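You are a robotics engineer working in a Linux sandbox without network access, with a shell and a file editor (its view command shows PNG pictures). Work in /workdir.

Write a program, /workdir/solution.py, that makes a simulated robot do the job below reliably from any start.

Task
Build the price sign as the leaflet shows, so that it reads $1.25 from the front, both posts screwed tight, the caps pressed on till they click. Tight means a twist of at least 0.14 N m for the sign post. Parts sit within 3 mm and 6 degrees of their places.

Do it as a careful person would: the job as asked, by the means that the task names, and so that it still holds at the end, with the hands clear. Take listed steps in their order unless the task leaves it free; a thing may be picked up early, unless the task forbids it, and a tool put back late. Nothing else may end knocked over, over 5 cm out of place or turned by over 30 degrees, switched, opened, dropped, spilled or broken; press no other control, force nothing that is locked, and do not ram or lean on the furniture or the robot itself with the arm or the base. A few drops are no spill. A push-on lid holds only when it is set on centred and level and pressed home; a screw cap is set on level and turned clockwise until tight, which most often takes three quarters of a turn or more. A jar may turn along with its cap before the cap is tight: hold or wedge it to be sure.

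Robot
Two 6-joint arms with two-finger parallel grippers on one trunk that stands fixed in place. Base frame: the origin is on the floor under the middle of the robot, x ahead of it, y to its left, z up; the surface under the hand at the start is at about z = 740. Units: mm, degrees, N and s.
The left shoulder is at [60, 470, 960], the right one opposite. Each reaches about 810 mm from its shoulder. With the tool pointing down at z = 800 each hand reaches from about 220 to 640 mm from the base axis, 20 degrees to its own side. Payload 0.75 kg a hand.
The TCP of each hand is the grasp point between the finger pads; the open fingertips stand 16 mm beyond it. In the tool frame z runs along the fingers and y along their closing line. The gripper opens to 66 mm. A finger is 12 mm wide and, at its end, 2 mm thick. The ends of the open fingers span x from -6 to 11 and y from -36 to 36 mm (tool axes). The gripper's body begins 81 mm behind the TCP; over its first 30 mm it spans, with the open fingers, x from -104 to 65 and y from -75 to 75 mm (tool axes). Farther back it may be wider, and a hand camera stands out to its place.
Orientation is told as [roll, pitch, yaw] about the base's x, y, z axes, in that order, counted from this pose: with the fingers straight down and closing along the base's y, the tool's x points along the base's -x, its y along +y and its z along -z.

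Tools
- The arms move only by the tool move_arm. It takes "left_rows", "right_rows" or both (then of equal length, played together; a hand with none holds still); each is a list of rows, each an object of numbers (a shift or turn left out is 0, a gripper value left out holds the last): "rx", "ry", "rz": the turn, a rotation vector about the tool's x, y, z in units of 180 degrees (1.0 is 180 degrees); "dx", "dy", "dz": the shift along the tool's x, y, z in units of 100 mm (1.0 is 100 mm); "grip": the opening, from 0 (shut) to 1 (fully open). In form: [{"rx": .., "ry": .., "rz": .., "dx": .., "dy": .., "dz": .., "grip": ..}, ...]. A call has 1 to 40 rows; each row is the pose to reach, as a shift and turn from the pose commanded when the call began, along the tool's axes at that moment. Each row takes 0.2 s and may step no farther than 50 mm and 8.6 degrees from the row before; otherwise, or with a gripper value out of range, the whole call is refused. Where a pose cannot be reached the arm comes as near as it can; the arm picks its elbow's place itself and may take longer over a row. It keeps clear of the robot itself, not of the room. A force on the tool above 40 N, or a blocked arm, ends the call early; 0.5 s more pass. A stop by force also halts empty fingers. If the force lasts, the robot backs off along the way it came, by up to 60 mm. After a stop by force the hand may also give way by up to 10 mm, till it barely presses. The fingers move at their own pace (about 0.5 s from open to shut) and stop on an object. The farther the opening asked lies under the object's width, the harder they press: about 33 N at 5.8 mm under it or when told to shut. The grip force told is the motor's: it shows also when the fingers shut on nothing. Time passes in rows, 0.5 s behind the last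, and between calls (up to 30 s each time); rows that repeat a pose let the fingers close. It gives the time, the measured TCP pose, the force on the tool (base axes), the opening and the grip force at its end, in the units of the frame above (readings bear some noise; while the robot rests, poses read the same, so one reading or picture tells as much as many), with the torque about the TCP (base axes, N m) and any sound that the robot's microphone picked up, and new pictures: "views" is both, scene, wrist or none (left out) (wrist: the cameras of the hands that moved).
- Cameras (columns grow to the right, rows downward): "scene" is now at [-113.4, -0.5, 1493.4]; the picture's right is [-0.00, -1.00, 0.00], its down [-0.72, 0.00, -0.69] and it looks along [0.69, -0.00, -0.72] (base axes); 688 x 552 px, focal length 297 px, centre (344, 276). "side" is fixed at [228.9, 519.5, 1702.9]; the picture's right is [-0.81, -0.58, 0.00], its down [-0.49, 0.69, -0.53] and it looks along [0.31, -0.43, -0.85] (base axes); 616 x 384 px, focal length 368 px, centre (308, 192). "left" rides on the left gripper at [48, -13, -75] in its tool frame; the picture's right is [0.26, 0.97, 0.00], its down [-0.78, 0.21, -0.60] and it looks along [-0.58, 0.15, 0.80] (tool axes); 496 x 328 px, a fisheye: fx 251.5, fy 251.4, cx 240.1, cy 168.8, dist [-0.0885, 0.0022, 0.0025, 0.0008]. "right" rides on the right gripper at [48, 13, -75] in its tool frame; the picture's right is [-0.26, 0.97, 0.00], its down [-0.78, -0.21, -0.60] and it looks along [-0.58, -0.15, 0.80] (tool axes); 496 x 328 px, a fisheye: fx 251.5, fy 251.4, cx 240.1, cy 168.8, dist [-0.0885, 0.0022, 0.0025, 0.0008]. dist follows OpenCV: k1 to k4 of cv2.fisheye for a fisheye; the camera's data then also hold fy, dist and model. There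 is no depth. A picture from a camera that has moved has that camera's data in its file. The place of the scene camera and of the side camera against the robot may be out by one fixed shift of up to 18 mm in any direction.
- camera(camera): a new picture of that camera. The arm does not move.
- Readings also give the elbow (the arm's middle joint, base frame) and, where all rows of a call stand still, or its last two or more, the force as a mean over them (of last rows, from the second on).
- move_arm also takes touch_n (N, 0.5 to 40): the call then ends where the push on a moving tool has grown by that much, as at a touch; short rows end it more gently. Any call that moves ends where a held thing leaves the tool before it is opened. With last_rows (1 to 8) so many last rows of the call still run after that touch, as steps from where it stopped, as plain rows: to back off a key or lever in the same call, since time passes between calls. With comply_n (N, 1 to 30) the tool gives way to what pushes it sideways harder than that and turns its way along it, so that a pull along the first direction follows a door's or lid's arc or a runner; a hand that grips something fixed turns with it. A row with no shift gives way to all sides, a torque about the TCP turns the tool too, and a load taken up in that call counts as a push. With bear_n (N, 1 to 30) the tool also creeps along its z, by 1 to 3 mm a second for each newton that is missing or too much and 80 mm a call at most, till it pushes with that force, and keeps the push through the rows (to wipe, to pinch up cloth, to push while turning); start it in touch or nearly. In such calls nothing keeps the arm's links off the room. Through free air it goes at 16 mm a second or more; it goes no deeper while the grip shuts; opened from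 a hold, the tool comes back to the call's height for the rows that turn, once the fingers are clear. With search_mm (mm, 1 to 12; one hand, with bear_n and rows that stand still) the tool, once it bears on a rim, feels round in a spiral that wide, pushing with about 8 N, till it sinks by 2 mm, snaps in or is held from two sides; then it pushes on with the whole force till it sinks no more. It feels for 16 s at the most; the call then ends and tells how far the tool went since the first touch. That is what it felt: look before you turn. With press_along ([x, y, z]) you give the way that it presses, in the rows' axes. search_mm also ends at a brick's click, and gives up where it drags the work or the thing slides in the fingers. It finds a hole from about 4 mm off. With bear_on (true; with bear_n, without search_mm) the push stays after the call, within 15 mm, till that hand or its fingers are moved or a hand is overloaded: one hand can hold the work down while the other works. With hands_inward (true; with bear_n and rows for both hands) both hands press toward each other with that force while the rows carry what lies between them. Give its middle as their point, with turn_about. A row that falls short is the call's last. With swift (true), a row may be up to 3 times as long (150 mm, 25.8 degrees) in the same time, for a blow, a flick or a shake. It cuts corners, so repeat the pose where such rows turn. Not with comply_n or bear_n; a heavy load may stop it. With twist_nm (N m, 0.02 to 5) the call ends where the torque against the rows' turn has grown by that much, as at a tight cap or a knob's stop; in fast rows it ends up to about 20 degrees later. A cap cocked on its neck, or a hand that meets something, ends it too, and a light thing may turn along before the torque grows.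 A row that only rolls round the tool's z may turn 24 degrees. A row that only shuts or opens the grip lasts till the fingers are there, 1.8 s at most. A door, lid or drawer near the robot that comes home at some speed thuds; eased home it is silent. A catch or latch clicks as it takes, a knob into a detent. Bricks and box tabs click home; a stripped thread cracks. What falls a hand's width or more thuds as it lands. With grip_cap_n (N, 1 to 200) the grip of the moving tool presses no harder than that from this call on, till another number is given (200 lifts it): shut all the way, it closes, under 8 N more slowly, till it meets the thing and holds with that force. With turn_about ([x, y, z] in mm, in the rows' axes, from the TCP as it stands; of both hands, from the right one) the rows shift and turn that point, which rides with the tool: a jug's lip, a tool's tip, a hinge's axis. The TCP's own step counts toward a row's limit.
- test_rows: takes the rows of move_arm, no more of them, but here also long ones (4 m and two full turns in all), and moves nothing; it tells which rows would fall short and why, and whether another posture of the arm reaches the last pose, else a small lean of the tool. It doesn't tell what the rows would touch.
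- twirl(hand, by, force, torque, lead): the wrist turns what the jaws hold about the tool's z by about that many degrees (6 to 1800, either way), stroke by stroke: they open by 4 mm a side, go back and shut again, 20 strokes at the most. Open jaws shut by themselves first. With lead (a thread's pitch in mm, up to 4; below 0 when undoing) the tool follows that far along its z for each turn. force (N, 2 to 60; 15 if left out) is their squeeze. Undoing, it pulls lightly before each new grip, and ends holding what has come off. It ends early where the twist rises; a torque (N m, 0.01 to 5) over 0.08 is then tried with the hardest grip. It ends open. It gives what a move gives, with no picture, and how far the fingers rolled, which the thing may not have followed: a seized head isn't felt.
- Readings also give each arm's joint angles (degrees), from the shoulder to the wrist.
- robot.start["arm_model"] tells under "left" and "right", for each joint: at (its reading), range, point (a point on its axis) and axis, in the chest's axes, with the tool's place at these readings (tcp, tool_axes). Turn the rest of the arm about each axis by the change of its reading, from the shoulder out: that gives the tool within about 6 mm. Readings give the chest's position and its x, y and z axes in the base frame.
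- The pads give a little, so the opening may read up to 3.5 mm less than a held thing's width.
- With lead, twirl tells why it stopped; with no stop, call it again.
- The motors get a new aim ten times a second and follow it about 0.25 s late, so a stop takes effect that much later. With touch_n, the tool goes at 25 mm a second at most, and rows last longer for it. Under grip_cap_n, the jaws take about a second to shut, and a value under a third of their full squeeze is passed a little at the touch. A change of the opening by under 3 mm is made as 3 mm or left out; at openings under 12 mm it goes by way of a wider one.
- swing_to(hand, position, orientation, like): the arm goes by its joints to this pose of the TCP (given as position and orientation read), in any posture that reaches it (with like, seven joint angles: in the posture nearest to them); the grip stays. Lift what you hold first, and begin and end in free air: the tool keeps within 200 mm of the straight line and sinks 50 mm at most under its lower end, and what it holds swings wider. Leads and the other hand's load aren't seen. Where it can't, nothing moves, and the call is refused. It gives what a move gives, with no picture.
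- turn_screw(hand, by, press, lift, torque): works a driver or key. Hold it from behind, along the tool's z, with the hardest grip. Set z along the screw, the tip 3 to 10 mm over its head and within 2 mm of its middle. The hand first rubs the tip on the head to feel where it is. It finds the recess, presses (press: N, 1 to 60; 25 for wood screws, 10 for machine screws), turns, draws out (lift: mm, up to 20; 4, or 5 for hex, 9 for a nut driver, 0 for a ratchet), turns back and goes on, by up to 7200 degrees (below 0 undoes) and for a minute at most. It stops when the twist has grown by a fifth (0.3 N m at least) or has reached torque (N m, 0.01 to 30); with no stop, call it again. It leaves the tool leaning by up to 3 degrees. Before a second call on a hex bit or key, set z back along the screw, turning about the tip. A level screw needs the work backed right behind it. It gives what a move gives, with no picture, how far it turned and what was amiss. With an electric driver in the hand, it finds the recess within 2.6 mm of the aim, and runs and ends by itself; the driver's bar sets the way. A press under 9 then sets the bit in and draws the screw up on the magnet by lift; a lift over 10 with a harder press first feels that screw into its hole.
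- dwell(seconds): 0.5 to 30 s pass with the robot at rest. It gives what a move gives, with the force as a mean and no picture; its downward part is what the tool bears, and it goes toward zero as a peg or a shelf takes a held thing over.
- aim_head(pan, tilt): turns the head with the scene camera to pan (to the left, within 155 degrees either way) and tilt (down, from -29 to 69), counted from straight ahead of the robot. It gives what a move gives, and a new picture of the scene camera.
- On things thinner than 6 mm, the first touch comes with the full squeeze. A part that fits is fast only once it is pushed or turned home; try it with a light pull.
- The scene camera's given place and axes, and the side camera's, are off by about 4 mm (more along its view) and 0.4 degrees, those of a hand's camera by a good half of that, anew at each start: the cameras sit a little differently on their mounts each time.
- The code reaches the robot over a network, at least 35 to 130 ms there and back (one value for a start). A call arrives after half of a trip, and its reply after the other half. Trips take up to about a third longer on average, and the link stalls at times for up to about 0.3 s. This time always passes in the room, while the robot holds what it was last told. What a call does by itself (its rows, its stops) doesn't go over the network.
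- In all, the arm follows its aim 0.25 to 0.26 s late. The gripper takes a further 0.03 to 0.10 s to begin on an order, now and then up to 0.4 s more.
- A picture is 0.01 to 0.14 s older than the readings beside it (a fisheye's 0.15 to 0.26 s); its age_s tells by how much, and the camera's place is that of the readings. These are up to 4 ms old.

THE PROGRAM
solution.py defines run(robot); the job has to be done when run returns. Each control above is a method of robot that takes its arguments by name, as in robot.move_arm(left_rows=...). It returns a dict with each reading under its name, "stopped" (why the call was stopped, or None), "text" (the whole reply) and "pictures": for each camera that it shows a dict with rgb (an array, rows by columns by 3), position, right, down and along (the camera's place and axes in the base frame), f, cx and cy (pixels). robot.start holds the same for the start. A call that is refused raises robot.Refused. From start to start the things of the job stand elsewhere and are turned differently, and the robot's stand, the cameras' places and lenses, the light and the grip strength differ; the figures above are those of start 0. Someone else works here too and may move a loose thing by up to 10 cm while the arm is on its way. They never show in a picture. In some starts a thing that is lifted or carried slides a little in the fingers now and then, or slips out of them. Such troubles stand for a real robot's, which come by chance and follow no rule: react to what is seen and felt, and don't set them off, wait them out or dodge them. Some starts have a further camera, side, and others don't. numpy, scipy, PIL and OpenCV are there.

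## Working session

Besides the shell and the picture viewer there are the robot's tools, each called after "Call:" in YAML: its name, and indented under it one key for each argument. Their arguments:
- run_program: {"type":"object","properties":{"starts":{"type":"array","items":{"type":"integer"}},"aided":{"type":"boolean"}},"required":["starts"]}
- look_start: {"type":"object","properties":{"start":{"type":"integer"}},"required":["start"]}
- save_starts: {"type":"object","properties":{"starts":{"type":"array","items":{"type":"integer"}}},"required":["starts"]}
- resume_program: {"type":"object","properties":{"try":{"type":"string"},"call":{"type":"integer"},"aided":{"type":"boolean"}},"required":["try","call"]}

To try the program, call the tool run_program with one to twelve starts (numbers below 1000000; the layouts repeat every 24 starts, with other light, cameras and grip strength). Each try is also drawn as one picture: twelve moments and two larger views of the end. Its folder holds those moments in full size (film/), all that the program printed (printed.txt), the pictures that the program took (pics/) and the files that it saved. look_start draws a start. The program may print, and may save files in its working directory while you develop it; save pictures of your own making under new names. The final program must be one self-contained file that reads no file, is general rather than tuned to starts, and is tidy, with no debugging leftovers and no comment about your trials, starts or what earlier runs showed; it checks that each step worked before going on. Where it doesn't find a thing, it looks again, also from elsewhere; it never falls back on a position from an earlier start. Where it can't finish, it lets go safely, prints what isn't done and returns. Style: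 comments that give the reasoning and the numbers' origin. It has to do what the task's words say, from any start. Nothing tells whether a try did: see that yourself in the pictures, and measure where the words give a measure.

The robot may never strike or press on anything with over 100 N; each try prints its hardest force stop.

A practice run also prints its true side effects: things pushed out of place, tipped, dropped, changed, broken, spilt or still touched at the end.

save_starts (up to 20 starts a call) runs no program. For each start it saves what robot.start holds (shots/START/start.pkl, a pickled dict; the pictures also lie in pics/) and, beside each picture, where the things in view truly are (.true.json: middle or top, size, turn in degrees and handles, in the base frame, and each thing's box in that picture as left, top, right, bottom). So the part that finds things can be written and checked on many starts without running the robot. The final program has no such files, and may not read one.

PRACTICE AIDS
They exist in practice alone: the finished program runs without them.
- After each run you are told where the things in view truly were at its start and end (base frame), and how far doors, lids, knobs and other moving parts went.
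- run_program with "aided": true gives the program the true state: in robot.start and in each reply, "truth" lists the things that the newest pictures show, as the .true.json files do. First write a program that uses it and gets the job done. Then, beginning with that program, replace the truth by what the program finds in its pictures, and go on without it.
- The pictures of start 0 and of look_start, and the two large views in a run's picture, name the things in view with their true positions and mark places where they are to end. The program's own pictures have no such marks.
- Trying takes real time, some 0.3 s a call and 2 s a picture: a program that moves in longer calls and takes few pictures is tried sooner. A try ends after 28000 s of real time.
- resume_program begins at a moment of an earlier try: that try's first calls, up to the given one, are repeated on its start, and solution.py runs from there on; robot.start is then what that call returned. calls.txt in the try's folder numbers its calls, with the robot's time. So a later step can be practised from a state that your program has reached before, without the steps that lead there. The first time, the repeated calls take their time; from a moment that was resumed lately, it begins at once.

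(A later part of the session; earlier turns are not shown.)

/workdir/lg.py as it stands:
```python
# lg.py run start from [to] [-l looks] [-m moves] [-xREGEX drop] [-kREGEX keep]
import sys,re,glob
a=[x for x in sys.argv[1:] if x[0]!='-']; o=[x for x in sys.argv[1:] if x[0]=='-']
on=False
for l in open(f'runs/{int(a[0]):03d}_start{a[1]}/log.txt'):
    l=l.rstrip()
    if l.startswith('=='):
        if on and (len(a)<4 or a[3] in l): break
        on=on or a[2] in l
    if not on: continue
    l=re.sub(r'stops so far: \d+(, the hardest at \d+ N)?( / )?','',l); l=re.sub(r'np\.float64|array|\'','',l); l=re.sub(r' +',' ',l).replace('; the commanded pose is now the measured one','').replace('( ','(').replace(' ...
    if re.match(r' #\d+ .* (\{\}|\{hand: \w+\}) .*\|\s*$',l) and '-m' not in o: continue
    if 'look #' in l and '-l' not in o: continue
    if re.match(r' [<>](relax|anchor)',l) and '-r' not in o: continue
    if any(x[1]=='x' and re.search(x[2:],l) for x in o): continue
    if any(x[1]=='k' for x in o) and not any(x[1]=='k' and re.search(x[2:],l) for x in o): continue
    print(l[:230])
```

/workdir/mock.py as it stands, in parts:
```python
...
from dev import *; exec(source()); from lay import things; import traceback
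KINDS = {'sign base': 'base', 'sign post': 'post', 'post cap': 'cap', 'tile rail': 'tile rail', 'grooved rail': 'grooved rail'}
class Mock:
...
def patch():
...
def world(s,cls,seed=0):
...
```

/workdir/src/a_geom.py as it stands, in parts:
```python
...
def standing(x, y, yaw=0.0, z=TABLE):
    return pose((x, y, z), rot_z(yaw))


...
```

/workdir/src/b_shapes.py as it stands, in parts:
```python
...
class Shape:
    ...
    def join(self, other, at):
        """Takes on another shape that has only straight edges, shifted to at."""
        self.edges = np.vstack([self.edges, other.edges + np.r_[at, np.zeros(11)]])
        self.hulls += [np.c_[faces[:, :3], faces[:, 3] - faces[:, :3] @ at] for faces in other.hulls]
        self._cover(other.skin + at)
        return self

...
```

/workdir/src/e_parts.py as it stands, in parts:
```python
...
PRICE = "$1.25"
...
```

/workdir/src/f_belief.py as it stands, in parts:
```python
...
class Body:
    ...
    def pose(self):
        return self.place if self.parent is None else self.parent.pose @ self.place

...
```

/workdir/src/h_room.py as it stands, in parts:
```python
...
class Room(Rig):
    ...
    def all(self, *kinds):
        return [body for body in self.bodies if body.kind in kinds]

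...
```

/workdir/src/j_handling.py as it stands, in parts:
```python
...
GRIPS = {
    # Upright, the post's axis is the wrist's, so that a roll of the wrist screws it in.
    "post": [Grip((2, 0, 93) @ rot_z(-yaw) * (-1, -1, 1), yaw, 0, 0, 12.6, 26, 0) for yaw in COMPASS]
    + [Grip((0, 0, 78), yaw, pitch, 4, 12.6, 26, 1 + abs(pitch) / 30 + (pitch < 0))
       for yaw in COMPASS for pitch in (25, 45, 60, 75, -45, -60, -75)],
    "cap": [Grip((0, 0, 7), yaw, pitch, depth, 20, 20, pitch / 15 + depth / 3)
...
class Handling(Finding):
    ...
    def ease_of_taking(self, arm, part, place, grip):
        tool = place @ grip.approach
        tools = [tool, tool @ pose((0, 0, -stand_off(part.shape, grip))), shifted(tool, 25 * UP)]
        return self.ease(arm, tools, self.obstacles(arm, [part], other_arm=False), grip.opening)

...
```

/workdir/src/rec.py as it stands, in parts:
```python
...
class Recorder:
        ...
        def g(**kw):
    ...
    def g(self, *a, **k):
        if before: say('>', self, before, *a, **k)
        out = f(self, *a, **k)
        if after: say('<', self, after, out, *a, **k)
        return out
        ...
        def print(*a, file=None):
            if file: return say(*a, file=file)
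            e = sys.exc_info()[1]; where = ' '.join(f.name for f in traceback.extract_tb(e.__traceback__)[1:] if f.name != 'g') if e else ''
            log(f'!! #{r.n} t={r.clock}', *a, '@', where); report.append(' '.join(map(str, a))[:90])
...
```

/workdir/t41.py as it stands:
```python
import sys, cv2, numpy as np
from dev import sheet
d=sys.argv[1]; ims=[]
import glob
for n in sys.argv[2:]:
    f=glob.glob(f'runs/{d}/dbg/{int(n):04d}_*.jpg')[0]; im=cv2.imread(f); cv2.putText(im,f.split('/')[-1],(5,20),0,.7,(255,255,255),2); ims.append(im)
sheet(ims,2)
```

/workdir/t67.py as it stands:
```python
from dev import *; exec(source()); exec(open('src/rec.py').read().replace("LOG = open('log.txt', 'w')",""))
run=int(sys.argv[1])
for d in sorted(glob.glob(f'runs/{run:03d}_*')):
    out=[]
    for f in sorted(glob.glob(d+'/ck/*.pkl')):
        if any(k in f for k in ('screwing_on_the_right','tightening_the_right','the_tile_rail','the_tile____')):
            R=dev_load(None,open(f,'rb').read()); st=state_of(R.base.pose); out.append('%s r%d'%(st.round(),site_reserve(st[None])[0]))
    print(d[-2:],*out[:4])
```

View /workdir/v/a.png

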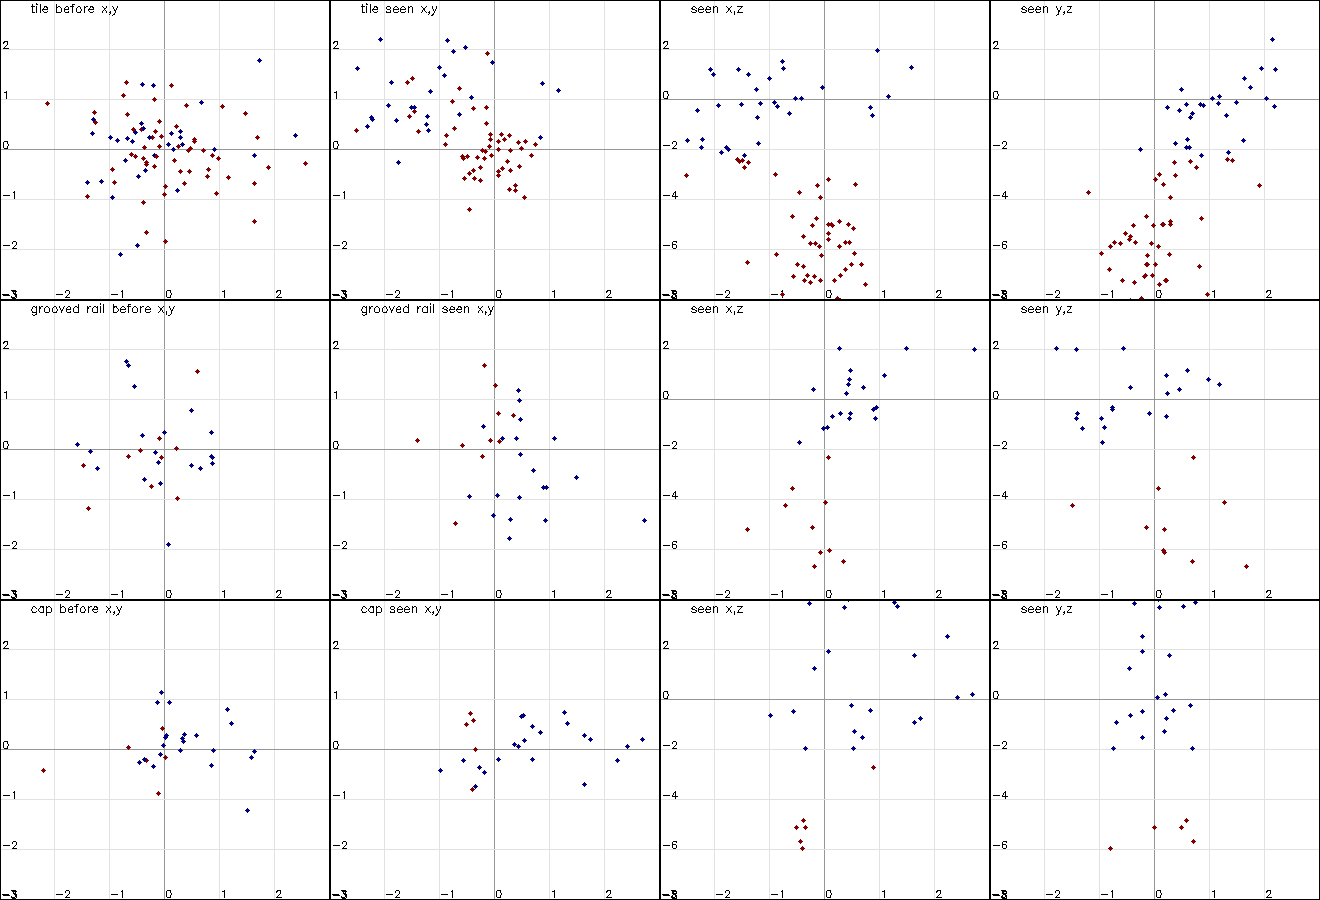

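```bash
cd /workdir && python t41.py 018_start50 1262 1263 1290 1291 && python lg.py 18 50 "== the tile '5'" "#1292" -m -l 2>&1 | cut -c1-200 | sed -n 1,45p
```

```text
== the tile 5 #1244 t=1599.7 cpu=172
 >take #1244 t=1599.7 (right, tile, ([0., 0., 66.]), 90, 38, est [592.8 -162.1 779.3] true@1244 [588.0, -162.0, 780.0] yaw -90.0 tilt 0)
 look #1247 r: rack 0.95/379 d0.3, tile 1.00/82 d0.4, tile 0.95/99 d0.5, tile 0.96/60 d0.1
 look #1250 r: rack 0.97/374 d0.4, tile 1.00/88 d0.3, tile 0.99/98 d0.3, tile 0.92/22 d0.1
 <clasp #1256 t=1616.2 (tile, 34.9, 32.5)
 look #1259 r: rack 0.99/342 d0.4, tile* 1.00/103 d2.7, tile 0.97/112 d0.2
 <take #1259 t=1619.2 (34.9, [3.00 0.06 1.38 1.12 -0.98 -0.55])
 <watch #1260 t=1624.4 (([-61.48, 88.78, 77.44]), ([0.19, -0.73, -0.65]))
 look #1262 r: stand 1.00/57 d0.4, head 0.90/47 d0.1, foot 1.00/39 d0.1, tile* 0.98/103 d1.0, post 0.86/86 d0.6
 look #1263 l: base 0.95/45 d0.2, stand 1.00/18 d0.2, head 0.90/23 d0.1, Trail 0.77/211 d0.3, tile* 0.92/104 d0.5, tile 0.79/85 d0.4, tile 0.87/67 d0.3, pt 0.86/98 d0.3, post 0.73/106 d0.4, post 0.87/
!! #1264 t=1629.3 the tile 5: the tile ran into something @ slot_tile bring
 >get_clear #1264 t=1629.3 []
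 look #1267 l: base 0.96/44 d0.0, stand 1.00/18 d0.1, head 0.95/23 d0.1, Trail 0.79/202 d0.2, tile* 0.90/111 d0.7, tile 0.82/88 d0.3, tile 0.90/70 d0.3, pt 0.94/95 d0.3, post 0.75/105 d0.3, post 0.84/
 look #1268 r: stand 1.00/75 d1.3, head 0.97/78 d0.2, foot 1.00/47 d0.1, post 0.96/57 d0.4, tile* 0.96/102 d3.7
 >take #1268 t=1632.5 (right, tile, ([0., 0., 66.]), 90, 38, est [424.3 121.7 933.5] true@1268 [420.0, 122.0, 932.0] yaw -15.0 tilt 11)
 look #1270 r: stand 1.00/84 d1.0, head 0.93/71 d0.1, foot 1.00/44 d0.0, tile* 0.99/102 d0.1, post 0.86/55 d0.3
 <take #1270 t=1634.8 (34.9, [3.36 0.16 -0.04 -0.36 -3.90 1.12])
 <watch #1271 t=1637.3 (([-61.52, 88.64, 77.47]), ([0.19, -0.73, -0.65]))
 look #1273 r: stand 1.00/59 d0.5, head 0.86/44 d0.3, foot 0.95/30 d0.1, tile* 0.93/101 d0.3, post 0.90/83 d0.4, tile 0.93/44 d1.6
 look #1274 l: base 0.92/46 d0.0, stand 1.00/18 d0.0, head 0.95/23 d0.1, Trail 0.79/197 d0.1, tile* 0.88/106 d0.4, tile 0.83/87 d0.1, tile 0.94/104 d1.7, tile 0.93/68 d0.1, pt 0.93/95 d0.2, post 0.77/
!! #1275 t=1641.9 the tile 5: the tile ran into something @ slot_tile bring
 >get_clear #1275 t=1641.9 []
 look #1278 l: base 0.99/44 d0.0, stand 1.00/18 d0.0, head 0.95/23 d0.1, Trail 0.80/220 d0.1, tile* 0.83/106 d2.7, tile 0.75/89 d0.5, tile 0.82/66 d0.2, pt 0.83/96 d0.2, post 0.73/101 d0.1, post 0.83/
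 look #1279 r: head 0.90/64 d3.3, foot 0.96/39 d0.7, post 0.93/66 d0.2, stand 1.00/69 d0.8, tile* 0.97/99 d5.3
 >take #1279 t=1645.0 (right, tile, ([0., 0., 66.]), 90, 38, est [424.5 122.9 929.3] true@1279 [420.0, 123.0, 928.0] yaw -14.0 tilt 12)
 look #1281 r: stand 1.00/69 d0.6, head 0.93/57 d0.2, foot 0.98/43 d0.1, tile* 0.96/98 d0.1, post 0.92/68 d0.1
 <take #1281 t=1647.1 (34.9, [4.49 -0.12 -1.04 -1.48 -9.32 1.31])
 <watch #1284 t=1658.6 (([-62.91, 105.81, 102.65]), ([0.38, -0.67, -0.64]))
 look #1286 r: stand 0.99/50 d0.4, head 0.80/26 d0.0, tile* 0.85/99 d0.8, cap 1.00/18 d0.3, post 0.81/93 d0.4, Trail 0.00/136 d1.7, tile 0.95/57 d1.5, tile 1.00/67 d1.9, tile 0.94/77 d1.5, pt 1.00/98 
 look #1287 l: base 0.95/31 d0.9, stand 1.00/46 d0.6, head 0.95/51 d0.2, Trail 0.81/128 d0.9, foot 0.97/28 d0.1, tile* 0.91/63 d0.6, tile 0.90/56 d1.1, tile 0.77/93 d1.5, tile 0.89/93 d0.8, pt 0.95/83
 >enter #1288 t=1663.0 right tile 14.0 6
 look #1290 r: stand 0.99/44 d0.6, head 0.92/16 d0.2, tile* 0.84/97 d1.3, tile 0.92/59 d2.0, cap 1.00/18 d0.5, post 0.83/100 d0.6, Trail 0.72/165 d2.1, tile 0.17/98 d1.4, tile 0.86/110 d0.6, pt 0.98/9
 look #1291 l: base 0.96/28 d0.1, stand 1.00/48 d0.2, head 0.91/47 d0.3, Trail 0.79/120 d0.2, foot 0.98/30 d0.2, tile* 0.81/53 d0.4, tile 0.94/90 d1.1, pt 0.92/87 d1.4, post 0.87/93 d0.1, tile 0.74/60
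 check_hold #1291 [-7.96 -3.81 19.37 -1.55 4.74 0.57] sd [0.23 0.23 0.22] F [11.9, 16.4, -0.6] w 34.9
 slide #1292 [-8.92 -1.10 16.49 -0.26 4.50 1.00] sd F [10.9, 16.6, -1.6] w 34.9
 slide #1293 [-6.64 -0.10 20.75 0.04 4.77 0.47] sd F [-11.6, -17.1, -0.8] w 34.9
 creep #1294 [-3.28 2.47 16.36 0.95 4.62 0.47] sd F [10.9, 14.2, -1.4] w 34.9
 creep #1295 [-3.38 2.10 15.59 1.41 5.21 0.44] sd F [4.1, 6.5, -1.0] w 34.9
 creep #1296 [-3.14 1.38 15.63 1.59 5.88 0.47] sd F [8.7, 12.2, -1.1] w 34.9
 creep #1297 [-3.93 1.80 15.99 1.77 6.14 0.63] sd F [0.9, 1.6, 0.0] w 34.9
 creep #1298 [-2.94 1.43 16.36 1.96 6.31 0.84] sd F [4.1, 5.6, -2.1] w 34.9
 <line_up #1298 t=1674.4 5.82
 look #1300 r: stand 0.93/43 d0.6, head 0.96/25 d0.2, tile* 0.97/100 d4.7, tile 0.96/79 d0.9, pt 0.84/99 d0.3, cap 1.00/9 d0.1, post 0.79/97 d0.6, Trail 0.64/125 d0.2, tile 0.27/44 d0.3, tile 0.93/109
 look #1301 l: base 0.94/32 d0.1, stand 1.00/47 d0.2, head 0.98/49 d0.5, Trail 0.76/145 d0.2, foot 0.98/26 d0.0, tile* 0.76/76 d0.2, tile 0.81/60 d0.5, tile 0.96/96 d0.2, pt 0.76/85 d0.4, post 0.86/85
 check_hold #1301 [-2.77 -3.27 16.89 -1.75 6.12 0.48] sd [0.19 0.21 0.19] F [3.2, 5.3, -1.4] w 34.9
```

View /workdir/v/a.png

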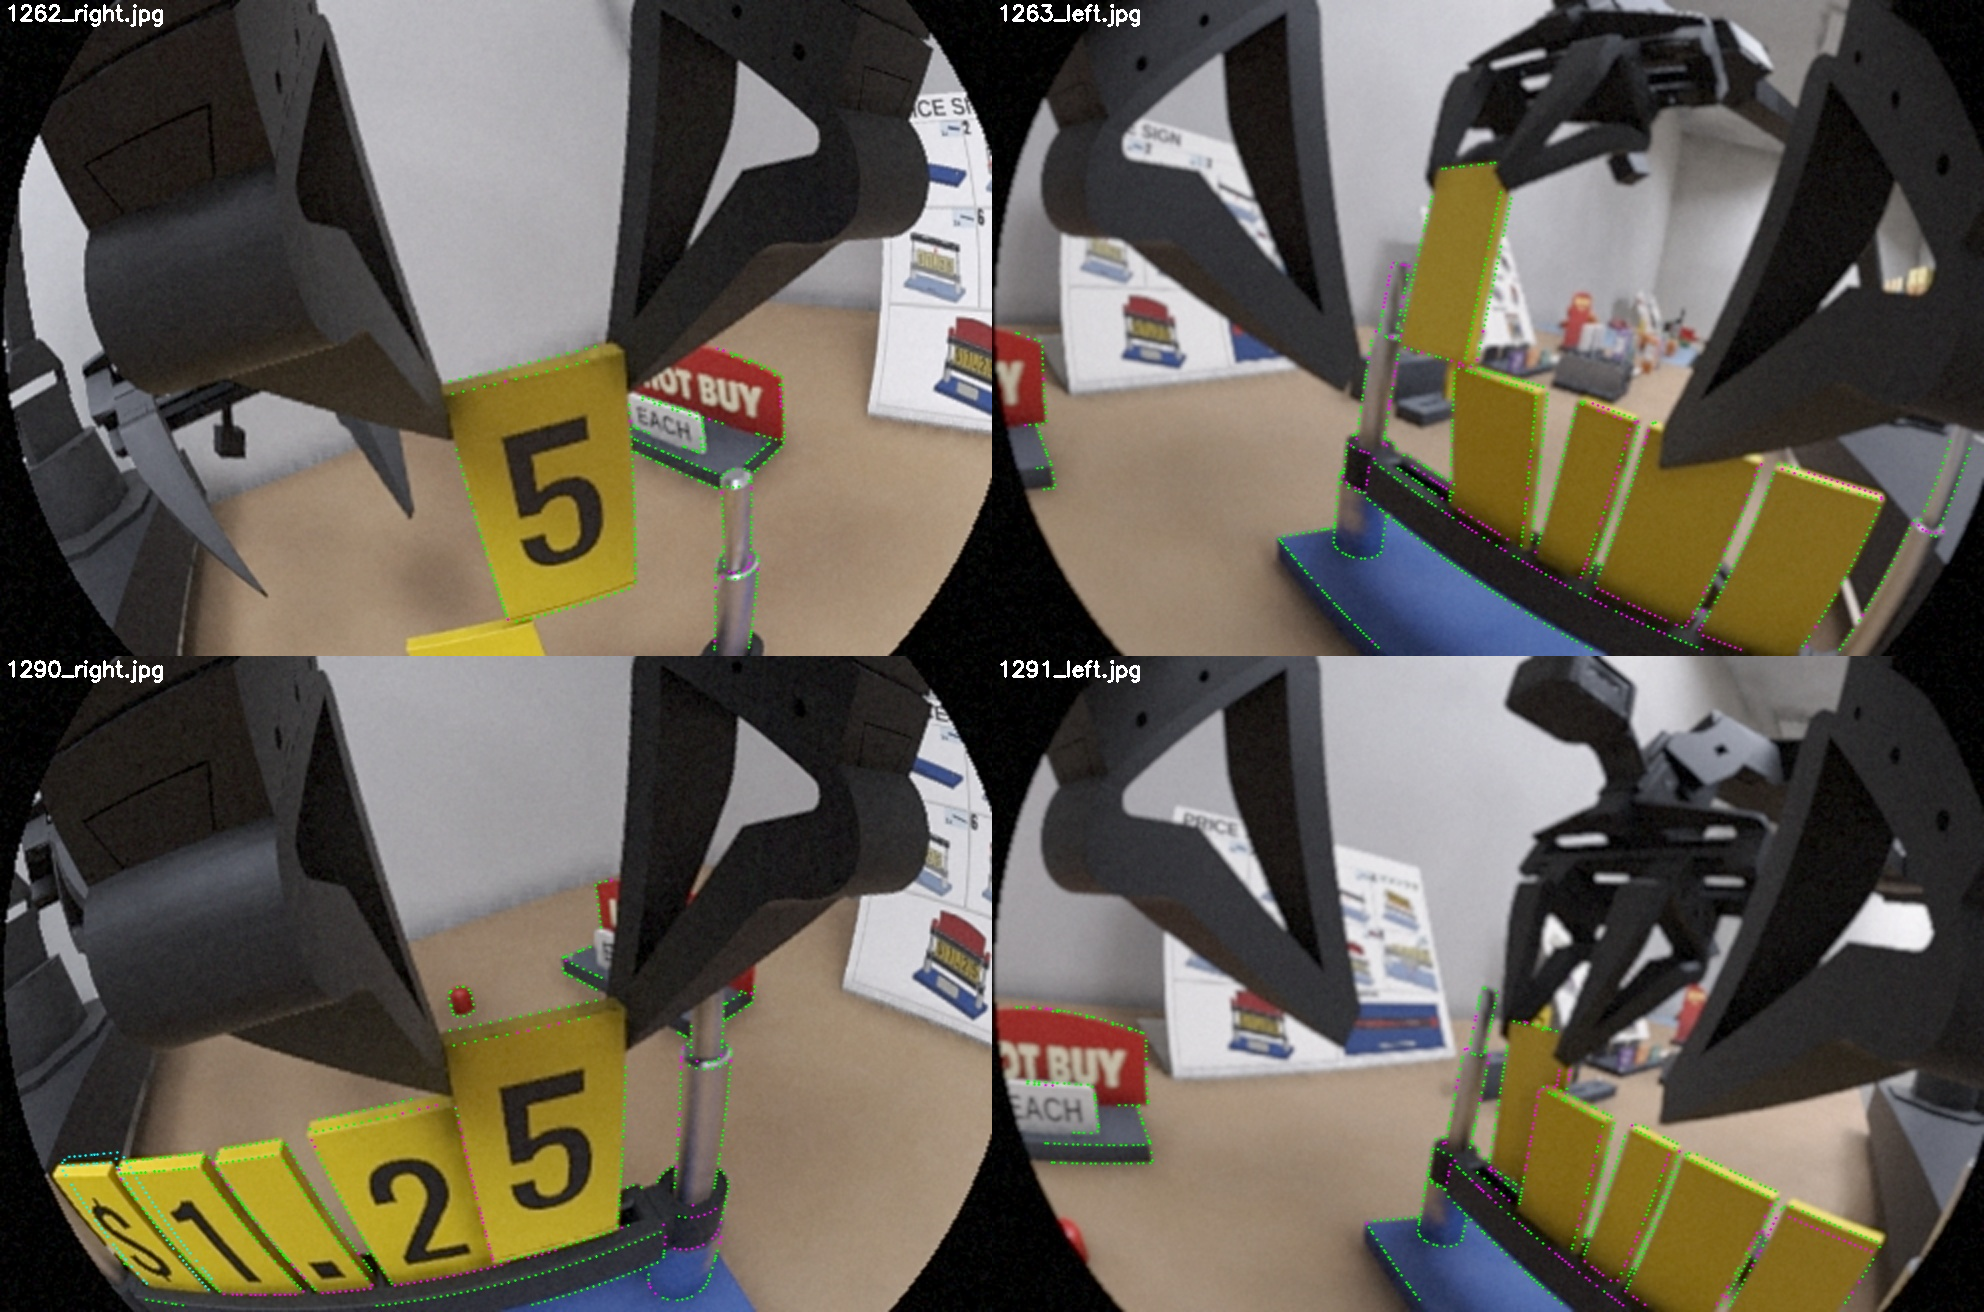

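```bash
cd /workdir && grep -h ">take.*right.*tile" runs/018_*/log.txt | sed -E "s/.*\('right', '([a-z ]+)', array\([^)]*\), 90, ([0-9]+).*\[(5[0-9][0-9]|6[0-9][0-9])\.0, .*/\1 \2 \3/" | grep -v take | sort | uniq -c; python t67.py 18 | cut -c1-200; cat > t70.py <<'E'
from mock import *
import mock
patch()
for s in range(24):
    R=world(s,Job); R.base.place=standing(350,135,-28)
    for b in R.all('post','cap','tile rail','grooved rail'): b.place=standing(300,-900,0)
    out=[]
    for sign in PRICE:
        t=R.tiles[sign]; out.append(sign+':'+','.join('%d'%g.pitch for g in GRIPS[t.kind] if R.ease_of_taking(R.right,t,t.pose,g) is not None))
        t.parent=None; t.place=standing(300,-900,0)
    if s<6: print(s,R.all('rack')[0].pose[1,3],out)
E
python t70.py
```

```text
      7 point tile 32 588
      4 point tile 38 588
      1 point tile 44 588
      3 tile 32 588
      3 tile 32 653
      9 tile 38 588
     15 tile 38 653
      7 tile 44 588
      5 tile 44 653
48 [366. 135. -26.] r15 [355. 150. -28.] r15 [355. 151. -28.] r15 [356. 150. -28.] r15
49 [371. 138. -35.] r8 [365. 141. -36.] r5 [366. 140. -36.] r7 [366. 141. -36.] r6
50 [351. 118. -15.] r10 [350. 120. -16.] r10 [351. 121. -15.] r11 [343.  81. -17.] r1
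51 [354. 132. -32.] r17 [359. 137. -32.] r17 [358. 136. -33.] r16 [359. 137. -32.] r17
52 [356. 151. -27.] r16 [353. 169. -23.] r0 [353. 169. -23.] r0 [353. 169. -23.] r1
53 [365. 134. -15.] r7 [364. 139. -15.] r3 [364. 138. -15.] r5 [365. 138. -15.] r4
54 [340. 137. -26.] r0 [343. 138. -26.] r3 [341. 137. -26.] r1 [342. 137. -26.] r2
55 [362. 118. -20.] r10 [358. 125. -20.] r17 [359. 124. -21.] r16 [359. 123. -21.] r15
56 [352. 146. -25.] r12 [352. 156. -25.] r12 [352. 157. -25.] r11 [351. 156. -25.] r11
57 [357. 129. -34.] r12 [357. 133. -33.] r16 [355. 134. -33.] r17 [356. 135. -33.] r17
58 [351. 101. -16.] r10 [349. 110. -17.] r8 [347. 110. -17.] r7 [349. 109. -17.] r8
59 [368. 141. -26.] r18 [370. 154. -25.] r6 [370. 154. -25.] r7 [369. 155. -25.] r7
0 -190.0 ['$:32,38,44,50,56', '1:32,38,44,50,56', '.:32,38,44,50,56', '2:32,38,44,50,56', '5:32,38,44,50,56']
1 -240.0 ['$:32,38,44,50,56', '1:32,38,44,56', '.:32,56', '2:32,38,44,50,56', '5:32,38,44,50,56']
2 -240.0 ['$:32,38,44,50,56', '1:32,38,44,56', '.:32,56', '2:32,38,44,50,56', '5:32,38,44,50,56']
3 -240.0 ['$:32,38,44,50,56', '1:32,38,44,56', '.:32,56', '2:32,38,44,50,56', '5:32,38,44,50,56']
4 -240.0 ['$:32,38,44,50,56', '1:32,38,44,56', '.:32,56', '2:32,38,44,50,56', '5:32,38,44,50,56']
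5 -240.0 ['$:32,38,44,50,56', '1:32,38,44,56', '.:32,56', '2:32,38,44,50,56', '5:32,38,44,50,56']
```

```bash
cd /workdir && python lg.py 18 57 "== the header" 2>&1 | grep -v "creep\|lower\|line_up\|<roll" | cut -c1-210 | awk 'NR<=14 || /is_home|!!|==|take|press|end|relax|FAILED/' | head -70; cat runs/018_start57/printed.txt | tail -5 | cut -c1-400
```

```text
== the header card #1765 t=2081.9 cpu=251
 >take #1765 t=2081.9 (left, header card, ([0., 0., 71.]), 0, 30, est [661.1 322.5 785.9] true@1765 [660.0, 320.0, 786.0] yaw -90.0 tilt 0)
 <clasp #1777 t=2097.9 (header card, 2.9, 33.4)
 <take #1780 t=2100.7 (2.8, [-0.44 -0.03 -1.86 0.05 0.12 0.23])
 <watch #1782 t=2109.1 (([0.53, -122.79, 107.06]), ([-0., 0.77, -0.64]))
 >enter #1786 t=2112.6 left header card 11.0 6
 check_hold #1789 [0.45 0.54 17.19 0.26 -0.04 0.15] sd [0.20 0.16 0.18] F [0.8, -0.7, 3.4] w 2.8
 check_hold #1797 [-0.66 -0.32 16.87 0.05 0.20 -0.11] sd [0.19 0.15 0.17] F [-3.1, 1.8, -3.3] w 2.8
 check_hold #1802 [0.66 -0.26 17.44 -0.19 -0.15 -0.25] sd [0.19 0.14 0.16] F [2.1, -2.3, 0.8] w 2.8
 check_hold #1818 [-0.49 0.96 3.53 0.24 1.24 -0.44] sd [0.21 0.16 0.18] F [-1.0, 0.8, 3.3] w 2.8
 <is_home #1825 t=2146.1 (header card, np.False_, [0.59 2.43 -0.28 0.28 0.18 0.35], est [360.5 141.8 921.3] true@1825 [361.0, 139.0, 921.0] yaw -33.0 tilt 0)
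 >press_on #1825 t=2146.1 (header card, -35.0, 6)
 >press #1832 t=2158.1 (left, 6, ([333.45, 158.59, 978.91]), [4.1, -4.0, 2.5])
 <press #1835 t=2160.7 (False, ([332.45, 159.92, 975.65]))
 <is_home #1840 t=2165.3 (header card, np.False_, [0.49 4.61 4.29 2.23 0.38 0.09], est [360.7 142.3 925.9] true@1840 [360.0, 139.0, 921.0] yaw -33.0 tilt 0)
 >press_on #1840 t=2165.3 (header card, -35.0, 12)
 >press #1847 t=2173.2 (left, 12, ([332.11, 155.86, 983.13]), [3.7, -5.3, 2.8])
 <press #1852 t=2177.8 (False, ([329.27, 156.88, 975.06]))
 <is_home #1857 t=2182.4 (header card, np.False_, [0.54 5.35 -2.40 2.32 -0.00 0.11], est [361. 143. 919.2] true@1857 [360.0, 139.0, 921.0] yaw -33.0 tilt 0)
!! #1857 t=2182.4 the header card: the header card does not sit in its place @ slot_header settle
 <is_home #1866 t=2188.5 (header card, np.False_, [1.19 4.48 -1.77 1.83 2.66 0.44], est [362.9 141.3 919.8] true@1866 [360.0, 139.0, 921.0] yaw -33.0 tilt 0)
 >take #1866 t=2188.5 (left, header card, ([0., 0., 71.]), 0, 0, est [362.9 141.3 919.8] true@1866 [360.0, 139.0, 921.0] yaw -33.0 tilt 0)
 <take #1877 t=2201.2 (2.8, [-0.59 0.27 0.15 0.39 -1.65 0.18])
 <is_home #2038 t=2356.9 (header card, np.True_, [-0.15 0.89 -0.95 2.64 -0.24 -0.01], est [356.1 138.2 921.4] true@2038 [358.0, 136.0, 921.0] yaw -33.0 tilt 4)
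t=2401.5 the tile '$': the tile does not go in; the header card: the header card does not sit in its place; the foot card: no grip on the foot card suits; EXC TimeUp()
```

```bash
cd /workdir && grep -n "look #18[12]\|look #184\|look #185" runs/018_start57/log.txt | cut -c1-330; python t41.py 018_start57 1817 1818 1824 1825; grep -A12 "== the foot card" runs/018_start57/log.txt | cut -c1-250; grep "!!.*foot" runs/018_start57/log.txt
```

```text
91:    look #182 l: base 0.99/90 d0.2, stand 0.87/39 d0.1, head 1.00/49 d0.5, Trail 0.95/197 d0.2, foot 0.95/34 d0.2, post* 0.83/118 d0.2
1831:    look #1817 l: base 1.00/31 d0.7, stand 1.00/94 d2.0, Grail 0.89/46 d0.1, foot 0.99/46 d0.1, head* 0.80/53 d0.7
1832:    look #1818 r: head* 0.97/154 d0.9, Trail 0.92/24 d0.7, Grail 0.82/215 d0.1, tile 1.00/21 d0.1, tile 0.90/30 d0.2, tile 0.99/17 d0.1, tile 0.84/23 d0.1, pt 0.79/21 d0.1, cap 1.00/30 d0.1, cap 0.93/29 d0.3, post 0.84/19 d0.1, post 0.83/23 d0.0
1835:    look #1824 l: head 0.90/102 d5.5, Trail 0.99/30 d2.8, Grail 0.77/45 d0.7, foot 1.00/36 d0.6, base 1.00/25 d0.3
1836:    look #1825 r: head 0.97/134 d4.6, Trail 0.88/22 d0.2, Grail 0.83/216 d0.2, tile 1.00/22 d0.0, tile 0.88/32 d0.2, tile 0.99/17 d0.2, tile 0.93/21 d0.1, pt 0.77/25 d0.1, cap 0.97/30 d0.1, cap 0.86/22 d0.1, post 0.90/21 d0.1, post 0.77/26 d0.0
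1839:    look #1829 l: base 1.00/117 d0.9, head 0.91/143 d0.2, Trail 1.00/62 d0.3, Grail 0.86/98 d0.4, cap 0.90/10 d0.2
1844:    look #1840 r: 
1847:    look #1843 l: head 0.85/188 d2.9, Trail 0.90/52 d1.5, base 0.58/115 d0.3, Grail 0.66/109 d0.5
1851:    look #1856 l: base 0.82/105 d0.5, head 0.87/143 d5.1, Trail 0.96/63 d0.6, cap 1.00/12 d0.4, Grail 0.64/117 d0.6
1852:    look #1857 r: 
1856:    look #1859 l: base 0.80/109 d0.1, head 0.89/141 d1.8, Trail 0.95/62 d0.4, Grail 0.72/113 d0.4, cap 1.00/11 d0.1
== the foot card #2038 t=2356.9 cpu=273
!! #2038 t=2356.9 the foot card: no grip on the foot card suits @ slot_foot_card fetch_for fetch
 >get_clear #2038 t=2356.9 []
    look #2040 l: base 0.99/122 d0.4, foot 0.92/14 d0.2, cap 0.92/24 d0.2, head 0.66/111 d1.9, Grail 0.78/150 d1.8
    look #2041 r: base 0.91/32 d0.3, head 0.87/130 d1.1, Trail 0.75/102 d0.0, tile 0.94/22 d0.0, tile 0.82/24 d0.0, cap 0.97/34 d0.2, post 0.96/28 d0.1, Grail 0.69/172 d0.7, tile 0.67/21 d0.0, pt 0.60/26 d0.0
 >take #2041 t=2359.2 ('left', 'foot card', array([ 0.,  0., 43.]), 0, 0, 'est [617.1 322.6 767.6] true@2041 [616.0, 320.0, 767.0] yaw -90.0 tilt 0')
    look #2044 l: stand 1.00/147 d2.8, foot 0.98/108 d0.2
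    look #2047 l: stand 1.00/102 d0.6, foot 0.97/113 d0.2
 <clasp #2051 t=2372.7 ('foot card', 2.8, 32.7)
    look #2054 l: base 0.99/61 d1.3, stand 1.00/86 d0.4, Trail 0.88/40 d0.1, foot* 0.99/53 d0.4
 <take #2054 t=2375.4 (2.8, '[-0.46 0.01 -1.20 0.02 -0.29 -0.07]')
 <watch #2057 t=2393.2 (array([  68.74, -121.6 ,   74.1 ]), array([-0.45,  0.76, -0.47]))
    look #2059 l: base 0.99/59 d0.6, Trail 0.90/117 d0.1, Grail 0.77/86 d1.3, foot* 0.98/52 d1.3, tile 0.92/35 d0.8, tile 0.99/19 d1.0, tile 1.00/47 d0.6, pt 0.93/64 d0.4
!! #2038 t=2356.9 the foot card: no grip on the foot card suits @ slot_foot_card fetch_for fetch
```

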